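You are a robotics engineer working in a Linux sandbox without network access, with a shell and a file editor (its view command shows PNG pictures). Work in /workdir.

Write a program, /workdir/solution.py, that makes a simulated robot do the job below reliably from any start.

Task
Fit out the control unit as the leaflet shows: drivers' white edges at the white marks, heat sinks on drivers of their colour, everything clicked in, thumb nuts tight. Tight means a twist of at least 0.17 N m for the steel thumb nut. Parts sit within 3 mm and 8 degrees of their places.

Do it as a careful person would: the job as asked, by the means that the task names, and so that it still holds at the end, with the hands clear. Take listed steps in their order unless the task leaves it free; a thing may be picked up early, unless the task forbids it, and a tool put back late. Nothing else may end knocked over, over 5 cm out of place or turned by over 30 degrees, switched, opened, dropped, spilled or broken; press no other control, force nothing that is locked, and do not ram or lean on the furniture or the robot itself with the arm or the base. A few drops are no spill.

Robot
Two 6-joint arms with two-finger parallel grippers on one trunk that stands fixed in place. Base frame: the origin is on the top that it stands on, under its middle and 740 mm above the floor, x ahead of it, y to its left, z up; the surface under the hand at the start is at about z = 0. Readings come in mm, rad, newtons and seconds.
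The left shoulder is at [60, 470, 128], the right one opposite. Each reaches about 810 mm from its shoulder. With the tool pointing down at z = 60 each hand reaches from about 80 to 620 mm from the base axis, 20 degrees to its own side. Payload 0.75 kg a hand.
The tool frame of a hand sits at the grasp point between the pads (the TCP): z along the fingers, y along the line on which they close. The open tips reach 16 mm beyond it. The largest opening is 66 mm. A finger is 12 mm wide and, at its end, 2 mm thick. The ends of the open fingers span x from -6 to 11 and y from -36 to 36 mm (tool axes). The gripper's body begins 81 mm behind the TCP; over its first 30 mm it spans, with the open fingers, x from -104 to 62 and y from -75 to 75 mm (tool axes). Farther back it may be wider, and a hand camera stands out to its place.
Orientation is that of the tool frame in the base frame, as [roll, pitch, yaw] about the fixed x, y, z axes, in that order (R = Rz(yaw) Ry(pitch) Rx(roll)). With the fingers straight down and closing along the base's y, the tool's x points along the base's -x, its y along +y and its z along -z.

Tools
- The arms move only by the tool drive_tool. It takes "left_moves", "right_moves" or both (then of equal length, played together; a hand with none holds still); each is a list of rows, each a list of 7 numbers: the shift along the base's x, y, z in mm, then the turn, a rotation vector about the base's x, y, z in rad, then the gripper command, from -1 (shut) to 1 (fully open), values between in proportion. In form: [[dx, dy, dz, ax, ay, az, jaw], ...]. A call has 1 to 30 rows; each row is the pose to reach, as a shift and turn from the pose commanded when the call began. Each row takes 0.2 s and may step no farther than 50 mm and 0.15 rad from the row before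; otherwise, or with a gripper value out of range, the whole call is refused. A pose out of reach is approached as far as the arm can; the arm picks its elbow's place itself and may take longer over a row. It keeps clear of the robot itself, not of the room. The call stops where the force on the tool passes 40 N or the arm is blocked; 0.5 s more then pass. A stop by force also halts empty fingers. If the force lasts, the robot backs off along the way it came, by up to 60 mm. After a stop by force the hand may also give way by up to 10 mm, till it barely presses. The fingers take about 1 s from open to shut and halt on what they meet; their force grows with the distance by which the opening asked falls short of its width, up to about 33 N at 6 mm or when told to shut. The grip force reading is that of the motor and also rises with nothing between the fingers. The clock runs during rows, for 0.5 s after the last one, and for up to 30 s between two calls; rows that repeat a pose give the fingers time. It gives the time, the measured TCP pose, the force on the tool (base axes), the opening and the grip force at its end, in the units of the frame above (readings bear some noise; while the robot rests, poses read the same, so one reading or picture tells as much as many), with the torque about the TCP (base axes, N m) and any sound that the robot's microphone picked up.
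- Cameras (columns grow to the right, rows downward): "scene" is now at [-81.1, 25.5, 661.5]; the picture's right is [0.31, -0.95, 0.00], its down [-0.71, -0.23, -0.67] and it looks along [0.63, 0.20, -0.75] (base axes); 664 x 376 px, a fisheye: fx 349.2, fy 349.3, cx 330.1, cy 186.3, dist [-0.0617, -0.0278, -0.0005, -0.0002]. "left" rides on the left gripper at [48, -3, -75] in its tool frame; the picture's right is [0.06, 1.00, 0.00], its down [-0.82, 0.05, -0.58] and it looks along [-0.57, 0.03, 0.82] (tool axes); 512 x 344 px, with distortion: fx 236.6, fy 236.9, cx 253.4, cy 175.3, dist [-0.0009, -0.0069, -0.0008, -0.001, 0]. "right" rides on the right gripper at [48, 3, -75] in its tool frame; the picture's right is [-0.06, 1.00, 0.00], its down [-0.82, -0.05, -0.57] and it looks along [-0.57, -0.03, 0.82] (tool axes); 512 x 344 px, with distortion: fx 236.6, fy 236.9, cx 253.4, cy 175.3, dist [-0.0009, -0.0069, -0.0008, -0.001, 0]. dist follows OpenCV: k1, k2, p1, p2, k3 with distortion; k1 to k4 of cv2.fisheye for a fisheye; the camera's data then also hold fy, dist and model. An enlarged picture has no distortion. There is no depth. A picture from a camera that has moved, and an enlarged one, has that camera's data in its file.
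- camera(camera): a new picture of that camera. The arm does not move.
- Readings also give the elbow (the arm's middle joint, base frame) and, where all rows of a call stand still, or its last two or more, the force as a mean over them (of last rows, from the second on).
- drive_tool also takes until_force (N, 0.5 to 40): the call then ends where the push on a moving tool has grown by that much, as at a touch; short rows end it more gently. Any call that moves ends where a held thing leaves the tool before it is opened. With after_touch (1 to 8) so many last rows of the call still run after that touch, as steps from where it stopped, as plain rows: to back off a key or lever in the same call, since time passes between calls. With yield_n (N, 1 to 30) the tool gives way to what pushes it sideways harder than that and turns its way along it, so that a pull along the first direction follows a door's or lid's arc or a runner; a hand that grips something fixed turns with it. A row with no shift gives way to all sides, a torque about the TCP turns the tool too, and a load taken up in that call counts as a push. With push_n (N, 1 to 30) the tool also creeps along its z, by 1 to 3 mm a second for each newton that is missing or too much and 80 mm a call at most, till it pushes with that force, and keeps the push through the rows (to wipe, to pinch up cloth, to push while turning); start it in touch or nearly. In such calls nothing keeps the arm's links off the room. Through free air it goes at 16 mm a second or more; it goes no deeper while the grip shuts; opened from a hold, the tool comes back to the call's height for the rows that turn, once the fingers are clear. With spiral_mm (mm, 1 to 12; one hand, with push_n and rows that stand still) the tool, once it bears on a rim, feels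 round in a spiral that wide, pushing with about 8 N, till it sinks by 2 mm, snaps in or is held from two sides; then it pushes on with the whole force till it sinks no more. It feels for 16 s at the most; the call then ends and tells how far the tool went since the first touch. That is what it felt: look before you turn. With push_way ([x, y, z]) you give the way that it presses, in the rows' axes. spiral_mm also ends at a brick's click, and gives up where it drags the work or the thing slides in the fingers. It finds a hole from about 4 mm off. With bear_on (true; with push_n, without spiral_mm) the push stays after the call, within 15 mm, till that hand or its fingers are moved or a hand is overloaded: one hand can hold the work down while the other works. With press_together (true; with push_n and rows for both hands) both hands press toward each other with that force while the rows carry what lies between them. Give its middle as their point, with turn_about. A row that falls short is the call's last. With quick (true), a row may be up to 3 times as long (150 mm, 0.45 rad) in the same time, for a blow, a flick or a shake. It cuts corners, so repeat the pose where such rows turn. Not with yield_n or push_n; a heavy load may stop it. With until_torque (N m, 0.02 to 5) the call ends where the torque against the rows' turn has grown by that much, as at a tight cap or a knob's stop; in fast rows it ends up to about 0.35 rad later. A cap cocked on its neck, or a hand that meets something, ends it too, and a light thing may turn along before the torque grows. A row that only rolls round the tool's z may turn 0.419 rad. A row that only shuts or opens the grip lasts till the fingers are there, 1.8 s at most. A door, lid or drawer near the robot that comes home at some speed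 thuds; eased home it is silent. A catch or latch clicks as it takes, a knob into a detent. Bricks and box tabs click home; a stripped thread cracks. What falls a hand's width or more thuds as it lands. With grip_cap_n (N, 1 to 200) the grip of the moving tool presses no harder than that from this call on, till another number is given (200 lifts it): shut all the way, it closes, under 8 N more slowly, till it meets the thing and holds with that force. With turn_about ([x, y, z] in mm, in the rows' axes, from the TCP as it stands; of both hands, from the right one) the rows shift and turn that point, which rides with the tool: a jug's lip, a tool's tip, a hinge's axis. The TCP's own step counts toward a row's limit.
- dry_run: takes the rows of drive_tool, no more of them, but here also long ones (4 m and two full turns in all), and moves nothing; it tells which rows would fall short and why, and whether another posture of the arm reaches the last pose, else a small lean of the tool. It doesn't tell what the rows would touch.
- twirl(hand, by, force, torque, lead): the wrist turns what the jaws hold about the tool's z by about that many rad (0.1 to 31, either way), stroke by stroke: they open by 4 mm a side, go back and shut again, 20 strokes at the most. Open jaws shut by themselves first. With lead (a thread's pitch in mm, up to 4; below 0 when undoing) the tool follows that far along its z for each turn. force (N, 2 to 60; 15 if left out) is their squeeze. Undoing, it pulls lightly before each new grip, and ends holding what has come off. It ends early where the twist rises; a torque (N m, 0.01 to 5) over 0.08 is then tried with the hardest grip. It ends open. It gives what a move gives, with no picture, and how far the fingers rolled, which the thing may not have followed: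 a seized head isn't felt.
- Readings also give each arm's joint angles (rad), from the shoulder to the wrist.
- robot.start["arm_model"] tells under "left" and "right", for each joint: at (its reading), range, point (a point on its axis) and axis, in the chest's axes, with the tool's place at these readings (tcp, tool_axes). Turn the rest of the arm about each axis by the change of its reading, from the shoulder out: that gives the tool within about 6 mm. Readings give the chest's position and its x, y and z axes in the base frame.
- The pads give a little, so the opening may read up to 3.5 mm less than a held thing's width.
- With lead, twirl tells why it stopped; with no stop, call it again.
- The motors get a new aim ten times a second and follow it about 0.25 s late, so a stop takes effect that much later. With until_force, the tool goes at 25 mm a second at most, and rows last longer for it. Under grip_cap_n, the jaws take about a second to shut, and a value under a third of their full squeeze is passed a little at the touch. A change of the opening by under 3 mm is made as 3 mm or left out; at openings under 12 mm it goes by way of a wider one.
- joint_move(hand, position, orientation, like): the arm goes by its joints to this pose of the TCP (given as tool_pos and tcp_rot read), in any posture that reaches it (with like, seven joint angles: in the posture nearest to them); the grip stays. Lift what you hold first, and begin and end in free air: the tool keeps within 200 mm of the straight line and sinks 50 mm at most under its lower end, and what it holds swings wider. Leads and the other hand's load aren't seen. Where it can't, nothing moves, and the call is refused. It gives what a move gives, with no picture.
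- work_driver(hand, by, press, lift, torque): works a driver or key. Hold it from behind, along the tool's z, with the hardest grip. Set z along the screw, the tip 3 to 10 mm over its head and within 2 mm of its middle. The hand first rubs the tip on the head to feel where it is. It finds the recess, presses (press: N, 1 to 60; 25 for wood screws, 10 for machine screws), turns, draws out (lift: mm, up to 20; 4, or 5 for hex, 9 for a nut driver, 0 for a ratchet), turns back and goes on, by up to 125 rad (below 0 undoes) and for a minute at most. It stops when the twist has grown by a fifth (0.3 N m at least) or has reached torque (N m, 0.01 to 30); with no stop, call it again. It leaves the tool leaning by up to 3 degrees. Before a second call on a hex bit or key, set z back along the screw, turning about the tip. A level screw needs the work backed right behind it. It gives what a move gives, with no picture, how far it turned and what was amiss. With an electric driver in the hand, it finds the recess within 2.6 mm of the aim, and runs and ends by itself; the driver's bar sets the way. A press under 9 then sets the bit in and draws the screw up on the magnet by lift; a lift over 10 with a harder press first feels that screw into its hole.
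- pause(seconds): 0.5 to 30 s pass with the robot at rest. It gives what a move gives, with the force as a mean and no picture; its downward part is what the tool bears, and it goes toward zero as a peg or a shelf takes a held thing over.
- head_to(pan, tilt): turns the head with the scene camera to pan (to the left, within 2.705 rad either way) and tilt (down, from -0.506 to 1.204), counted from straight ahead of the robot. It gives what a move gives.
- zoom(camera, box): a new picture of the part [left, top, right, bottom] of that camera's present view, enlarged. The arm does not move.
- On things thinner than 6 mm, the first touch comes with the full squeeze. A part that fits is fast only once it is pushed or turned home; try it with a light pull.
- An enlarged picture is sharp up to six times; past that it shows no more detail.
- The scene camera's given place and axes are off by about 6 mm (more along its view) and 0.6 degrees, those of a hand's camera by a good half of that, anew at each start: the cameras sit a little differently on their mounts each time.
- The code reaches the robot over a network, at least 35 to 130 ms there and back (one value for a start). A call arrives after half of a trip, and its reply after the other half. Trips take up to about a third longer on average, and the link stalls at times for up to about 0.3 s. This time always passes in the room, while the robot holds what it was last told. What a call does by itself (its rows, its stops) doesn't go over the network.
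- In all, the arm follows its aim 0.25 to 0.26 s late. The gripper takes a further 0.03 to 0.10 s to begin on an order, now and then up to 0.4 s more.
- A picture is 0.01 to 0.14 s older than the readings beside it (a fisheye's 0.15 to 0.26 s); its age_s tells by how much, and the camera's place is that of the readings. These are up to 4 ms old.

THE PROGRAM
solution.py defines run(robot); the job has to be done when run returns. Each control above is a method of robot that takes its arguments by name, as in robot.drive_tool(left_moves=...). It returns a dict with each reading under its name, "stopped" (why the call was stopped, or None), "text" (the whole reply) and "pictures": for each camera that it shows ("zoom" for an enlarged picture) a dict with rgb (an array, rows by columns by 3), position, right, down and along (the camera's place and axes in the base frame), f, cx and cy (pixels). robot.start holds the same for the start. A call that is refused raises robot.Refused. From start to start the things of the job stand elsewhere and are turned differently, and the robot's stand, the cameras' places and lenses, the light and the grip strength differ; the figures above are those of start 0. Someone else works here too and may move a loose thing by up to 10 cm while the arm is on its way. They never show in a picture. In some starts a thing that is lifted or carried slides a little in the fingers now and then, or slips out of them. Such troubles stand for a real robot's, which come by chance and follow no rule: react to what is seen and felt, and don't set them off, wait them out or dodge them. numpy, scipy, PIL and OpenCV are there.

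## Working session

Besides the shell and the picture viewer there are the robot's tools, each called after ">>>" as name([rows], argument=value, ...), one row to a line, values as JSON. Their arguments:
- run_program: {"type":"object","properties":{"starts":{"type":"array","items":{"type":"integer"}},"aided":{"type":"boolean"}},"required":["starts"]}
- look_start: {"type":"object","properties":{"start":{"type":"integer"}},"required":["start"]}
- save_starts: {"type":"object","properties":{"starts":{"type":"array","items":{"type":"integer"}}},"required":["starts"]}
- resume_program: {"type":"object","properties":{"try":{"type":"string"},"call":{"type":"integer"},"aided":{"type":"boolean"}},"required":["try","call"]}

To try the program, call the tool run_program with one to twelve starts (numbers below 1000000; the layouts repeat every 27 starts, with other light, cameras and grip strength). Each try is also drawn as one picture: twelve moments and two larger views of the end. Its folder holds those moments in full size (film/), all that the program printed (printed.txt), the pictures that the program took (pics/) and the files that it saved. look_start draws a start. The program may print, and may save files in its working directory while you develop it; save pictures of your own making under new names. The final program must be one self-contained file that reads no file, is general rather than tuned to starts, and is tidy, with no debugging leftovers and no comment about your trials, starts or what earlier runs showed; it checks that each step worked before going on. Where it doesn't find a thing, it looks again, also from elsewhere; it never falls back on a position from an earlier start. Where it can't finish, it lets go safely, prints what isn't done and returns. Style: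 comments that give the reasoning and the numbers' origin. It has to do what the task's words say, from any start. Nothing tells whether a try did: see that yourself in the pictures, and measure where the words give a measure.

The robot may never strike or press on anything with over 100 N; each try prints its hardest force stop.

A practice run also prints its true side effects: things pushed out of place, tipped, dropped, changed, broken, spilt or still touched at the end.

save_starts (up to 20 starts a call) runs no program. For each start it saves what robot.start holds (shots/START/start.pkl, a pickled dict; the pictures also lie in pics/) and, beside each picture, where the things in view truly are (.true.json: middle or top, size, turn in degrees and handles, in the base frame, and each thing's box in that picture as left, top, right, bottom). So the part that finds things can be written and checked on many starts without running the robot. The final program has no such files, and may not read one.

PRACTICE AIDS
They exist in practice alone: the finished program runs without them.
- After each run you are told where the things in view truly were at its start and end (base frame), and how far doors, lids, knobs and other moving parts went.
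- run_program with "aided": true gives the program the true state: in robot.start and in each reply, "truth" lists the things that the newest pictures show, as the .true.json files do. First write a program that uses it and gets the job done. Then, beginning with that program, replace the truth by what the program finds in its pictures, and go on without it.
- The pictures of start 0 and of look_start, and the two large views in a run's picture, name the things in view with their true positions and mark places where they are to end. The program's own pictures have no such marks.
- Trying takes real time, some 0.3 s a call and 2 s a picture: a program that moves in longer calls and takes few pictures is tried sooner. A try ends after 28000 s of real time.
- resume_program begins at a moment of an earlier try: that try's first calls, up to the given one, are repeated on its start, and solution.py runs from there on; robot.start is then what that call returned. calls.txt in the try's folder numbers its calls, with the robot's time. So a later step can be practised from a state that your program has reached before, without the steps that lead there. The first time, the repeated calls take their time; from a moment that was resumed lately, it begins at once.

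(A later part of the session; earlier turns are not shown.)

```bash
cd /workdir && cat src/40_vision.py src/45_search.py; cat dev/t44.py dev/replay.py dev/harness.py
```

```text
# ------------------------------------------------------------------ fitting shapes to pictures

# On log colours: shadows change all three channels alike, so brightness counts less than hue.
HUE_FIRST = 1.5 * np.eye(3) - np.full((3, 3), 1.0 / 3)


class View:
    """A picture without distortion and the pose T of its camera (x right, y down, z along the view).

    tint is the camera's colour cast; the exposure is the picture's own, and the mat in it tells that.
    """

    def __init__(self, picture, T, tint=None):
        self.rgb = cv2.GaussianBlur(picture['rgb'].astype(np.float32), (0, 0), 0.8)
        self.height, self.width = self.rgb.shape[:2]
        self.f, self.centre, self.T = picture['f'], np.array([picture['cx'], picture['cy']]), T
        cast_on_mat = np.log(self.rgb[::6, ::6].reshape(-1, 3) + 1) - np.log(PAINT_RGB[0])
        level = cast_on_mat.mean(1)
        hue = cast_on_mat - level[:, None]
        if tint is None:
            tint = np.zeros(3)
            for width in (0.2, 0.15, 0.1, 0.06, 0.04):
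                weight = np.exp(-((hue - tint) ** 2).sum(1) / width ** 2) * (level > -0.6)
                tint = weight @ hue / (weight.sum() + 1e-9)
        on_mat = (np.linalg.norm(hue - tint, axis=1) < 0.06) & (level > -0.7)
        self.tint, self.gain = tint, np.exp(tint + (np.percentile(level[on_mat], 65) if on_mat.mean() > 0.03 else 0.1))

    @property
    def origin(self):
        return self.T[:3, 3]

    def project(self, points):
        X = (points - self.origin) @ self.T[:3, :3]
        return self.centre + self.f * X[..., :2] / np.maximum(X[..., 2:], 1e-3)

    def rays(self, pixels):
        return unit(np.c_[(pixels - self.centre) / self.f, np.ones(len(pixels))]) @ self.T[:3, :3].T

    def inside(self, pixels, border=0.0):
        return ((pixels >= border) & (pixels <= [self.width - 1 - border, self.height - 1 - border])).all(-1)

    def scale(self, point):
        """Pixels per mm at that point."""
        return self.f / max(1.0, (point - self.origin) @ self.T[:3, 2])

    def sample(self, pixels, image=None):
        pixels = np.asarray(pixels, np.float32)
        return cv2.remap(self.rgb if image is None else image, pixels[..., 0], pixels[..., 1], cv2.INTER_LINEAR,
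                         borderMode=cv2.BORDER_REPLICATE)


class Outline:
    """The edge points of a shape at pose T that a view should show, and the colour step expected at each."""

    def __init__(self, view, shape, T, others=(), most=700, blind=()):
        R = T[:3, :3]
        P = carry(T, shape.edge_at)
        sight = (P - view.origin) @ R
        front_a, front_b = (sight * shape.face_a).sum(1) < 0, (sight * shape.face_b).sum(1) < 0
        drawn = (front_a != front_b) | (front_a & shape.edge_sharp)
        index = np.flatnonzero(drawn & view.inside(view.project(P), 4) & ((P - view.origin) @ view.T[:3, 2] > 10))
        index = index[np.linspace(0, len(index) - 1, min(len(index), 2 * most)).astype(int)]
        P, n = P[index], len(index)
        at = view.project(P)
        along = unit(view.project(P + 0.1 * shape.edge_way[index] @ R.T) - at)
        across = np.c_[-along[:, 1], along[:, 0]]
        # One ray at the edge tells whether it is hidden; one to each side tells what it separates.
        rays = view.rays(np.vstack([at, at + 1.5 * across, at - 1.5 * across]))
        depth, paint, normal, body = cast([(shape, T), *others], view.origin, rays)
        colour = np.log(shaded(paint, normal) + 10)
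        a, b = slice(n, 2 * n), slice(2 * n, None)
        self.crease = (paint[a] == paint[b]) & (body[a] == body[b])
        own, metal = (body == 0) & (paint != PAINT_NO['mat']), np.isin(paint, [PAINT_NO['steel'], PAINT_NO['brass']])
        keep = (depth[:n] > np.linalg.norm(P - view.origin, axis=1) - 0.15) & (own[a] | own[b])
        keep &= ~self.crease | ((normal[a] * normal[b]).sum(1) < 0.85)
        # Where the outline of what hides the shape is itself unsure, stay a few pixels away from it.
        if blind and n:
            for side in (-6, 6):
                for way in (across, along):
                    keep &= cast(blind, view.origin, view.rays(at + side * way))[0] > np.linalg.norm(P - view.origin, axis=1) + 3
        self.index, self.points, self.across = index[keep], shape.edge_at[index[keep]], across[keep]
        self.crease, self.change = self.crease[keep], ((colour[a] - colour[b]) @ HUE_FIRST)[keep]
        # Which of two faces of one colour is the brighter depends on the lamps, and so does the look of metal.
        size = np.linalg.norm(self.change, axis=1)
        self.unsigned = self.crease | (size < 0.15) | (metal[a] | metal[b])[keep]
        # The step that counts as a clear edge. White on white is faint, but it also has the least grain.
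        faint = ((paint[a] == PAINT_NO['white']) & (paint[b] == PAINT_NO['white']))[keep]
        self.enough = np.where(faint, 0.04, np.where(self.unsigned, 0.12, np.clip(0.3 * size, 0.08, 0.3)))

    def match(self, view, T, reach):
        """Looks up to reach pixels across each edge for its colour step: pixel, offset and strength (0 to 1)."""
        at = view.project(carry(T, self.points))
        stride = max(1.0, reach / 12)
        count = int(np.ceil(reach / stride)) + 2
        offsets = np.arange(-count, count + 1) * stride
        line = view.sample(at[:, None] + offsets[:, None] * self.across[:, None])
        rise = ((line[:, 2:] - line[:, :-2]) / (line.mean(1, keepdims=True) + 10)) @ HUE_FIRST
        size = np.linalg.norm(rise, axis=2)
        answer = (rise * unit(self.change)[:, None]).sum(2)
        answer *= np.clip(answer / (size + 1e-6) * 1.4, 0, 1)
        answer[self.unsigned] = size[self.unsigned]
        before, mid, after = answer[:, :-2], answer[:, 1:-1], answer[:, 2:]
        offsets = offsets[2:-2]
        merit = np.tanh(mid / self.enough[:, None]) * ((mid >= before) & (mid > after)) * np.exp(-0.7 * (offsets / reach) ** 2)
        rows, k = np.arange(len(at)), merit.argmax(1)
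        before, mid, after = before[rows, k], mid[rows, k], after[rows, k]
        fine = np.clip(0.5 * (before - after) / np.minimum(before - 2 * mid + after, -1e-6), -1, 1)
        strength = np.tanh(np.maximum(mid - np.minimum(0.02, self.enough / 4), 0) / self.enough) * (merit[rows, k] > 0)
        return at, offsets[k] + fine * stride, strength


def pixel_slopes(view, T, points, across):
    """How far each edge moves across itself in the picture for a small step of the pose T."""
    X = (carry(T, points) - view.origin) @ view.T[:3, :3]
    slope = np.c_[across, -(across * X[:, :2]).sum(1) / X[:, 2]] * (view.f / X[:, 2:])
    slope = slope @ view.T[:3, :3].T @ T[:3, :3]
    return np.c_[slope, np.cross(points, slope)]


class Fit:
    """A pose T, the share of the expected edges found there, their number, and T's information matrix."""

    def __init__(self, T, score=0.0, count=0, info=np.zeros((6, 6))):
        self.T, self.score, self.count, self.info = T, score, count, info


def stiffness(sigmas, axes=np.eye(3)):
    """Information matrix of spreads (3 in mm, 3 in degrees) that are given along the rows of axes."""
    A = np.kron(np.eye(2), axes)
    return A.T @ np.diag(1 / (np.array(sigmas, float) * [1, 1, 1, DEG, DEG, DEG]) ** 2) @ A


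def adjoint(T):
    """Takes a small step in the axes of pose T to the same motion as a step of the frame that T is given in."""
    R = T[:3, :3]
    return np.block([[R, np.cross(T[:3, 3], R.T).T], [np.zeros((3, 3)), R]])


def fit(view, shape, T, prior, reach=2.0, others=(), blind=(), expected=None, most=700):
    """Pulls the shape's edges onto the picture's, from up to reach mm away.

    prior is an information matrix in the shape's axes that ties the pose to expected (T if left out).
    """
    expected = T if expected is None else expected
    reach = float(np.clip(reach * view.scale(carry(T, shape.middle)), 3, 60))
    reaches = [reach]
    while reaches[-1] > 2.5:
        reaches.append(max(2.5, reaches[-1] * 0.6))
    for reach in reaches + [2.0]:
        outline = Outline(view, shape, T, others, most, blind)
        if len(outline.points) < 12:
            return Fit(T)
        at, offset, strength = outline.match(view, T, reach)
        # Creases of bevels lie close together and mislead from afar; neighbouring points err alike,
        # so all together count as some 60 independent ones.
        trust = np.where(outline.crease, 0.15 if reach > 5 else 0.5, 1.0)
        spread = max(0.4, reach / 5)
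        for _ in range(4):
            miss = offset + ((at - view.project(carry(T, outline.points))) * outline.across).sum(1)
            weight = trust * strength / (1 + (miss / (1.5 * spread)) ** 2) ** 2 * min(1, 60 / len(miss)) / spread ** 2
            J = pixel_slopes(view, T, outline.points, outline.across)
            info = J.T @ (J * weight[:, None])
            T = T @ step(np.linalg.solve(info + prior, J.T @ (weight * miss) + prior @ gap(T, expected)))
    score = (trust * np.minimum(1, 1.5 * strength) * np.exp(-(miss / 1.2) ** 2)).sum() / trust.sum()
    return Fit(T, score, len(miss), info)


def best_fit(view, shape, starts, *how):
    """The best of the fits from these poses. Seen from one side, wrong poses fit nearly as well as the true one,
    so the others have to fit clearly better than the first, which is the likeliest."""
    fits = [fit(view, shape, T, *how) for T in starts]
    return max(fits, key=lambda found: found.score + 0.08 * (found is fits[0]))


# ------------------------------------------------------------------ searching for shapes by their colours

# How bright a face may be, against its paint: one that looks up, and one that is upright or in a shadow.
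SHADES = np.tile([[0.62, 0.8, 1.0, 1.25, 0.62], [0.28, 0.4, 0.56, 0.78, 0.4]], (len(PAINTS), 1, 1))
SHADES[PAINT_NO['steel'], 0] = 0.7, 1.0, 1.45, 2.1, 2.1       # it may mirror a lamp
# The last shade of each coloured paint has a veil of glare over it.
TONES = PAINT_RGB[:, None, None] * SHADES[..., None]
TONES[np.ptp(PAINT_RGB, axis=1) > 90, :, -1] += [[58], [22]]
EDGE_WORTH = 0.6        # mm2 of the right colour that each cell along a right edge is worth, per mm of its length


def likeness(colours, gain):
    """How well each colour fits each paint, lit and shaded, from 0 to 1: shape (..., paints, 2)."""
    expected = np.log(np.minimum(255, TONES * gain) + 12).reshape(-1, 3)
    grey = np.ones(3) / np.sqrt(3)
    hue = expected - np.log(gain)
    hue -= hue.mean(1, keepdims=True)
    strength = np.linalg.norm(hue, axis=1, keepdims=True)
    along = unit(hue + [1e-3, 0, -1e-3])
    # Gloss washes a colour out but hardly shifts its hue, hence the wider spread along it.
    axes = np.stack([along / (0.06 + 0.25 * strength), np.cross(grey, along) / (0.06 + 0.08 * strength),
                     np.broadcast_to(grey / 0.35, along.shape)], 1).astype(np.float32)
    centres, costs = (axes @ expected[..., None]).astype(np.float32), []
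    for some in np.array_split(np.log(colours.reshape(-1, 3).astype(np.float32) + 12), colours.size // 12000 + 1):
        miss = axes @ some.T - centres
        costs.append((miss * miss).sum(1).reshape(2 * len(PAINTS), SHADES.shape[2], -1).min(1).T)
    return np.exp(-np.vstack(costs) / 2).reshape(*colours.shape[:-1], len(PAINTS), 2)


def grown(mask, cells):
    size = 2 * int(round(cells)) + 1
    return cv2.dilate(mask.astype(np.uint8), cv2.getStructuringElement(cv2.MORPH_ELLIPSE, (size, size))) > 0


def ridges(image, least):
    """How clearly an image of log colours shows an edge, from 0 to 1, for each of 6 directions."""
    gx, gy = (cv2.Sobel(image.astype(np.float32), cv2.CV_32F, *order, scale=0.25) for order in ((1, 0), (0, 1)))
    size, angle = np.sqrt((gx * gx + gy * gy).mean(2)), np.arctan2(2 * (gx * gy).sum(2), (gx * gx - gy * gy).sum(2))
    return [np.clip(size / least - 0.4, 0, 1) * np.maximum(np.cos(angle - k * np.pi / 3), 0) ** 2 for k in range(6)]


def drawing(paint, normal, body):
    """An image in which all faces differ."""
    return np.dstack([np.log(PAINT_RGB[paint]), normal, 0.5 * (body >= 0)])


class Patch:
    """A square of cells round a point of a view, and for each paint what a cell gains from being of that paint
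    rather than the mat or one of the known bodies, whose places may be off by doubt mm.

    Colours don't tell white on white or green on green. With edges, those that no known body has gain too.
    """

    def __init__(self, view, centre, radius, spread, known, doubt, edges):
        self.view, self.centre, self.cell = view, centre, max(radius / 20, (radius + spread) / 70)
        self.half, self.rim = int((radius + spread) / self.cell) + 4, int(radius / self.cell) + 3
        sight = unit(centre - view.origin)
        right = unit(np.cross(view.T[:3, 1], sight))
        k = np.arange(-self.half, self.half + 1) * self.cell
        self.points = centre + k[None, :, None] * right + k[:, None, None] * np.cross(sight, right)
        self.rays = unit(self.points - view.origin)
        at = view.project(self.points)
        blur = 0.35 * self.cell * view.scale(centre)
        colours = np.mean([view.sample(at + blur * np.array(corner)) for corner in itertools.product((-1, 0, 1), repeat=2)], 0)
        like = likeness(colours, view.gain)
        depth, paint, normal, body = (a.reshape(len(k), len(k), *a.shape[1:]) for a in cast(known, view.origin, self.rays.reshape(-1, 3)))
        ground = like[..., 0, :].max(2)
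        for p in np.unique(paint[body >= 0]):
            ground = np.maximum(ground, like[..., p, :].max(2) * grown((paint == p) & (body >= 0), doubt / self.cell))
        self.depth, self.open = depth, view.inside(at) & ~grown(depth < norm(centre - view.origin) - radius, 1)
        self.gain = (like - ground[..., None, None]) * self.open[..., None, None]
        self.edges = []
        if edges:
            for seen, expected in zip(ridges(np.log(colours + 10), 0.08), ridges(drawing(paint, normal, body), 0.05)):
                new = seen * self.open * np.where(grown(expected > 0.3, 1), 0.25, 1)
                self.edges.append(cv2.GaussianBlur(cv2.dilate(new, np.ones((3, 3))), (0, 0), 1) - 0.12)

    def spots(self, paints):
        """The two places that hold most of these paints, if that is more than a speck."""
        amount, places = cv2.GaussianBlur(self.gain[..., [PAINT_NO[p] for p in paints], :].max((2, 3)), (0, 0), 4 / self.cell), []
        while len(places) < 2 and amount.max() > 0.12:
            at = np.unravel_index(amount.argmax(), amount.shape)
            places.append(self.view.origin + self.rays[at] * min(self.depth[at], (8 - self.view.origin[2]) / min(self.rays[at][2], -0.1)))
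            cv2.circle(amount, (int(at[1]), int(at[0])), int(25 / self.cell), 0, -1)
        return places

    def stencil(self, shape, T, window):
        """Weights on the gains: the shape's faces and edges, and against them its main paint in a band outside it."""
        rays = self.rays[window]
        _, paint, normal, body = (a.reshape(*rays.shape[:2], *a.shape[1:]) for a in cast([(shape, T)], self.view.origin, rays.reshape(-1, 3)))
        face = np.where(body < 0, -1, 2 * paint + (normal[..., 2] < 0.55))
        gain, inside = self.gain.reshape(*self.open.shape, -1), face >= 0
        beyond = -np.clip(self.gain[..., shape.solids[0].paint, :].max(2), 0, 1)
        layers = [(gain[..., f], face == f) for f in np.unique(face[inside])] + [(beyond, grown(inside, 3) & ~grown(inside, 0.6))]
        if self.edges:
            layers += [(seen, EDGE_WORTH / self.cell * drawn) for seen, drawn in zip(self.edges, ridges(drawing(paint, normal, body), 0.15))]
        return layers, inside

    def best_place(self, shape, T, level):
        """Slides the shape from T to where it gains most: gain (mm2) and pose."""
        middle, sight = carry(T, shape.middle), unit(self.centre - self.view.origin)
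        T = shift(*(self.centre - middle + level * sight * (middle - self.centre)[2] / min(sight[2], -0.2))) @ T
        window = (slice(self.half - self.rim, self.half + self.rim + 1),) * 2
        total = sum(cv2.matchTemplate(np.ascontiguousarray(gain, np.float32), mask.astype(np.float32), cv2.TM_CCORR)
                    for gain, mask in self.stencil(shape, T, window)[0])
        row, column = np.unravel_index(total.argmax(), total.shape)
        way = self.points[row + self.rim, column + self.rim] - self.view.origin
        way = way * ((self.centre - self.view.origin)[2] / way[2] if level else 1)
        return total.max() * self.cell ** 2, shift(*(self.view.origin + way - self.centre)) @ T

    def judge(self, shape, T):
        """The gain (mm2) of the shape at T, and its share of the shape's visible area."""
        layers, inside = self.stencil(shape, T, (slice(None),) * 2)
        total = sum((gain * mask).sum() for gain, mask in layers)
        return total * self.cell ** 2, total / max((inside & self.open).sum(), 0.3 * inside.sum(), 1)


def merit(found):
    return found.gain * (0.05 + found.score)


def locate(view, shape, guesses, spread, sigmas, known=(), blind=(), doubt=3.0, level=True, tries=4, edges=False):
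    """The best fit of a shape that lies within spread mm of one of the guesses, which share their place.

    sigmas say how far the edges may pull it from there, in the base frame's axes. With level, it is slid along
    the table rather than across the view. The fit also carries the gain and share of its colours.
    """
    known = [*known, *blind]
    centre = carry(guesses[0], shape.middle)
    for spread in [spread] + [shape.radius / 3] * bool(spread > 0.1 * norm(centre - view.origin)):
        patch = Patch(view, centre, shape.radius, spread, known, doubt, edges)
        found = sorted((patch.best_place(shape, T, level) for T in guesses), key=lambda entry: -entry[0])
        centre = carry(found[0][1], shape.middle)
        guesses = [T for _, T in found[:max(12, len(found) // 8)]]
    starts, middle, fits = found[:tries], shift(*shape.middle), []
    # Guesses from all round lie far apart, so the best of them are also turned by smaller steps while that gains.
    for entry in found[:tries] if tries > 4 else ():
        for angle in (12, 12, 6):
            turned = [entry[1] @ middle @ pose(R(side * angle * DEG)) @ inv(middle) for R in (rx, ry, rz) for side in SIDES]
            entry = max([entry] + [patch.best_place(shape, T, level) for T in turned], key=lambda entry: entry[0])
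        # Most things come to rest on a face.
        axis = max(np.vstack([entry[1][:3, :3].T, -entry[1][:3, :3].T]), key=lambda axis: axis[2])
        starts += [entry, patch.best_place(shape, pose(rotation(np.cross(axis, UP))) @ entry[1], level)]
    for _, T in starts:
        prior = stiffness(sigmas, T[:3, :3])
        result = fit(view, shape, T, prior, 2.5 * patch.cell, known, blind, most=250)
        result.gain, result.share = patch.judge(shape, result.T)
        fits.append(result)
    return max(fits, key=merit)
exec(open('dev/replay.py').read())
def log(*a): pass
def rough(view,T):
    r=np.arange(4.2,9.6,.3); a=np.arange(24)*np.pi/12
    P=np.stack([np.outer(np.cos(a),r),np.outer(np.sin(a),r),np.full((24,len(r)),NUT_TOP)],-1)
    g=np.log(np.mean([view.sample(view.project(carry(T@pose(rz(t)),P))).mean(2) for t in(-.08,0,.08)],0)+10)
    d=np.abs(g[:,:-4]-2*g[:,2:-2]+g[:,4:]).max(1); return np.percentile(d,[25,50,75])
for s in sys.argv[1:]:
    run=f'072_start{s}'; room,P=room_of(run); part=room.parts[15]; ks=[k for k in sorted(P) if 650<k<1520]; out=[]
    for k in ks:
        p=load(P[k])
        if p['position'][2]>160: continue
        best=None
        for arm in room.arms:
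            v=put(arm,p); spot=centre_spot(v)*[1,1,0]
            if slack(arm.q)<-.05: continue
            h=v.rgb[v.height//2-25:v.height//2+25,v.width//2-25:v.width//2+25].reshape(-1,3)
            if np.median(np.ptp(h,axis=1)/h.mean(1))>.45: continue
            sig=[4,4,1.5,.1,.1,10]; f=locate(v,part.shape,[part.resting(np.eye(3),spot)],12,sig,[],[],tries=1)
            f.T=fit(v,part.shape,f.T,stiffness(sig),1.0).T; f.score=fit(v,part.shape,f.T,stiffness([.1]*6),.1).score
            if f.score>.5 and f.share>.2 and f.T[2,3]<7 and(best is None or f.score>best[0]): best=f.score,rough(v,f.T)
        if best: out.append(f'{k}:{best[1][0]:.2f}/{best[1][1]:.2f}/{best[1][2]:.2f}')
    print(s,' '.join(out),flush=True)
exec(open('dev/common.py').read())
import os
MOUNT={'left':pose(rotation(np.array([-28.07,-26.5,83.62])*DEG),(47.9,-2.9,-73.3)),'right':pose(rotation(np.array([-26.9,-28.58,90.25])*DEG),(48,2.5,-75.4))}
class L: pass
def pics(run):
    calls=[l.split() for l in open(f'runs/{run}/calls.txt')]; z=[int(c[0]) for c in calls if c[3]=='zoom']
    return dict(zip(z,sorted(glob.glob(f'runs/{run}/pics/*_zoom.json'),key=picno)))
def load(f): return dict(json.load(open(f)),rgb=cv2.imread(f[:-4]+'png')[:,:,::-1])
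def put(arm,p,opening=66):
    arm.link.angles[arm.side]=inverse(arm.side,picture_pose(p)@inv(arm.mount)); arm.link.last={f'{arm.side}_gripper_width':opening}
    v=View(p,arm.T@arm.eye,arm.tint); arm.look=lambda *a,**k:v; return v
def room_of(run):
    """the calibration of a run of the old set-up, redone from its pictures"""
    P=pics(run); room=Job.__new__(Job); room.parts=parts_in_order(); room.link=L(); room.link.angles={}; room.arms=[]
    room.fixed=[(ARM_BASE, shift(*place[:2])) for place in SHOULDER.values()] + [(HEAD_POST, EYE)]
    cache=f'/tmp/room_{run}.pkl'; old=pickle.load(open(cache,'rb')) if os.path.exists(cache) else None
    if old: room.unit,room.leaflet,room.racks=old['unit'],old['leaflet'],{}
    else: room.take_stock(Survey(load_plan('runs/'+run)))
    ks=sorted(P); out=dict(unit=room.unit,leaflet=room.leaflet)
    for side,eye,views in (('left',ks[0],ks[19:26]),('right',ks[2],ks[12:19])):
        a=Arm.__new__(Arm); a.link=room.link; a.side=side; a.base,a.offsets,a.flange=EYE,np.zeros(6),EYE; a.sights=[]; a.held=None; a.mount=MOUNT[side]
        a.tint=View(load(f'runs/{run}/pics/000_{side}.json'),EYE).tint; room.arms.append(a)
        if old: a.eye,a.base,a.offsets,a.flange=old[side]; continue
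        tool=inv(a.mount); prior=adjoint(tool).T@stiffness([2.5,2.5,4,.2,.2,.2])@adjoint(tool); v=View(load(P[eye]),EYE)
        a.eye=inv(max((fit(v,fingers(66),shift(*s)@tool,prior,3,expected=tool) for s in itertools.product((-3,3),(-3,3),(-6,0,6))),key=lambda f:f.score).T)
        for k in views:
            view=put(a,load(P[k])); middle=shift(z=PCB_TOP)
            found=locate(view,UNIT,[room.unit@pose(rz(x*DEG)) for x in(-8,-4,0,4,8)],50,[30,30,20,5,5,8],blind=a.bodies(),level=False,tries=3)
            found=fit(view,UNIT,found.T,stiffness([30,30,30,5,5,5]),3,a.bodies(),a.bodies(),most=1200)
            if found.score>.45: a.sights.append((a.q,inv(a.T)@found.T@middle,room.unit@middle)); a.calibrate()
        out[side]=a.eye,a.base,a.offsets,a.flange
    if not old: pickle.dump(out,open(cache,'wb'))
    for p in room.parts: p.T=None
    room.racks={}
    return room,P
def centre_spot(v,z=8):
    r=v.rays(np.array([[v.width/2,v.height/2]]))[0]; return v.origin+r*(z-v.origin[2])/r[2]
if __name__=='__main__' and len(sys.argv)>1 and sys.argv[0].endswith('replay.py'):
    for r in sys.argv[1:]: room_of(r)

# ======== dev harness
import pickle, base64, time, traceback, zlib
np.set_printoptions(precision=2,suppress=True,linewidth=200)
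LAST=[0]; LIMIT=[300]; CALLS=[0]; MOVES=[]; VIEWS=[]; ROOM=[None]
TROUBLES=[]
def log(*a):
    if isinstance(a[0],str) and a[0]=='TROUBLE': TROUBLES.append(a)
    print(f'[{CALLS[0]}]',*[np.round(x,2) if isinstance(x,(float,np.floating)) else x for x in a],flush=True)
class Counting:
    def __init__(s,r): s._r=r; s.start=r.start; s.Refused=r.Refused
    def __getattr__(s,n):
        f=getattr(s._r,n)
        def g(**k):
            CALLS[0]+=1; r=f(**k)
            if r.get('stopped'): log('STOPPED',n,r['stopped'][:130])
            t=r.get('text','') if n!='dry_run' else ''
            if CALLS[0]-LAST[0]>LIMIT[0]: raise SystemError('dev limit')
            if r.get('heard'): log('HEARD',r['heard'])
            if 'short' in t: log('TEXT',[l[-110:] for l in t.split('\n') if 'short' in l])
            if r.get('truth'): TRUTH.update({t['name']:t for t in r['truth']})
            return r
        return g
TRUTH={}
_follow=Arm.follow
def follow(self,aims,**o):
    r=_follow(self,aims,**o); MOVES.append((CALLS[0],self.side,self.aim.copy(),self.q.copy(),self.lead.copy(),self.reading('force'),self.offsets)); return r
Arm.follow=follow
_look=Arm.look
def look(self,*a,**k):
    v=_look(self,*a,**k); v.call=CALLS[0]
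    VIEWS.append(dict(call=CALLS[0],side=self.side,T=v.T,tool=self.T,opening=self.opening,tint=self.tint,held=self.held and ROOM[0].parts.index(self.held),grip=self.grip,unit=ROOM[0].unit,f=v.f,c=v.centre)); return v
Arm.look=look
SH={'fuse':FUSE_RACK,'driver':DRIVER_RACK}
def state(room):
    d={k:v for k,v in room.__dict__.items() if k not in('link','arms','parts','racks','fixed')}
    d['racks']={k:room.racks[v] for k,v in SH.items() if v in room.racks}
    d['parts']=[{k:v for k,v in p.__dict__.items() if k!='shape'} for p in room.parts]
    d['arms']=[dict({k:v for k,v in a.__dict__.items() if k not in('link','lens','held','grasp')},held=a.held and room.parts.index(a.held),
                    grasp=getattr(a,'grasp',None) and tuple(a.grasp),lens={k:v for k,v in a.lens.items() if k!='rgb'}) for a in room.arms]
    d['call']=CALLS[0]; return d
def checkpoint(room,name=''):
    for t in TRUTH.values():
        if name and name.split()[0] in t['name']+' white black orange'*(t['name'] in('relay','square fan','fan bridge')) and name.split()[-1] in t['name']: log('TRUE',t['name'],carry(inv(room.unit),t['centre']),'yaw',round(wrap(t['yaw']*DEG-yaw_of(room.unit))/DEG),'tilt',t['tilt'])
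    LAST[0]=CALLS[0]; pickle.dump(state(room),open(f'state_{CALLS[0]}.pkl','wb')); log('CHECKPOINT',name)
def truly(room,side,word):
    r=room.link.robot.camera(camera=side)
    for t in r.get('truth',[]):
        if (word in t['name'] and t['centre'][2]>30) or t['name']=='control unit': log('TRUE',t['name'],t['centre'],t['yaw'],'tilt',t['tilt'],t.get('foot_top_z'))
def restore(cls,robot,d):
    room=cls.__new__(cls); room.link=Link(robot); room.parts=parts_in_order(); LAST[0]=CALLS[0]=d['call']
    room.fixed=[(ARM_BASE, shift(*place[:2])) for place in SHOULDER.values()] + [(HEAD_POST, EYE)]
    room.__dict__.update({k:v for k,v in d.items() if k not in('arms','parts','racks','call')}); room.racks={SH[k]:v for k,v in d['racks'].items()}
    for p,e in zip(room.parts,d['parts']): p.__dict__.update({k:v for k,v in e.items() if k not in("seat","rim")}); p.seated=p.seated or p.fitted; p.T=None if p.seated else p.T
    room.arms=[]
    for e in d['arms']:
        a=Arm.__new__(Arm); a.aligned=False; a.rests=0; a.bias=np.zeros(6); a.__dict__.update(e); a.link=room.link; a.lens=dict(e['lens'],rgb=np.zeros((344,512,3),'u1')); a.held=None if e['held'] is None else room.parts[e['held']]
        if e.get('grasp'): a.grasp=Grasp(*e['grasp'])
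        room.arms.append(a)
    return room
def harness(robot,cls,body):
    robot=Counting(robot); t0=time.time()
    try:
        if STATE: room=ROOM[0]=restore(cls,robot,pickle.loads(base64.b64decode(STATE)))
        else:
            room=ROOM[0]=cls(robot); room.set_up(); room.link.do('pause',seconds=.5); checkpoint(room,'set up')
        body(room)
    except Exception: print("EXC",[l.strip() for l in traceback.format_exc().split("\n") if l.startswith("  File") or (l and l[0]!=" ")][-7:])
    pickle.dump(dict(moves=MOVES,views=VIEWS),open('dev.pkl','wb')); log('END real',time.time()-t0,'cpu',time.process_time(),'sim',room.link.last['t'])
```

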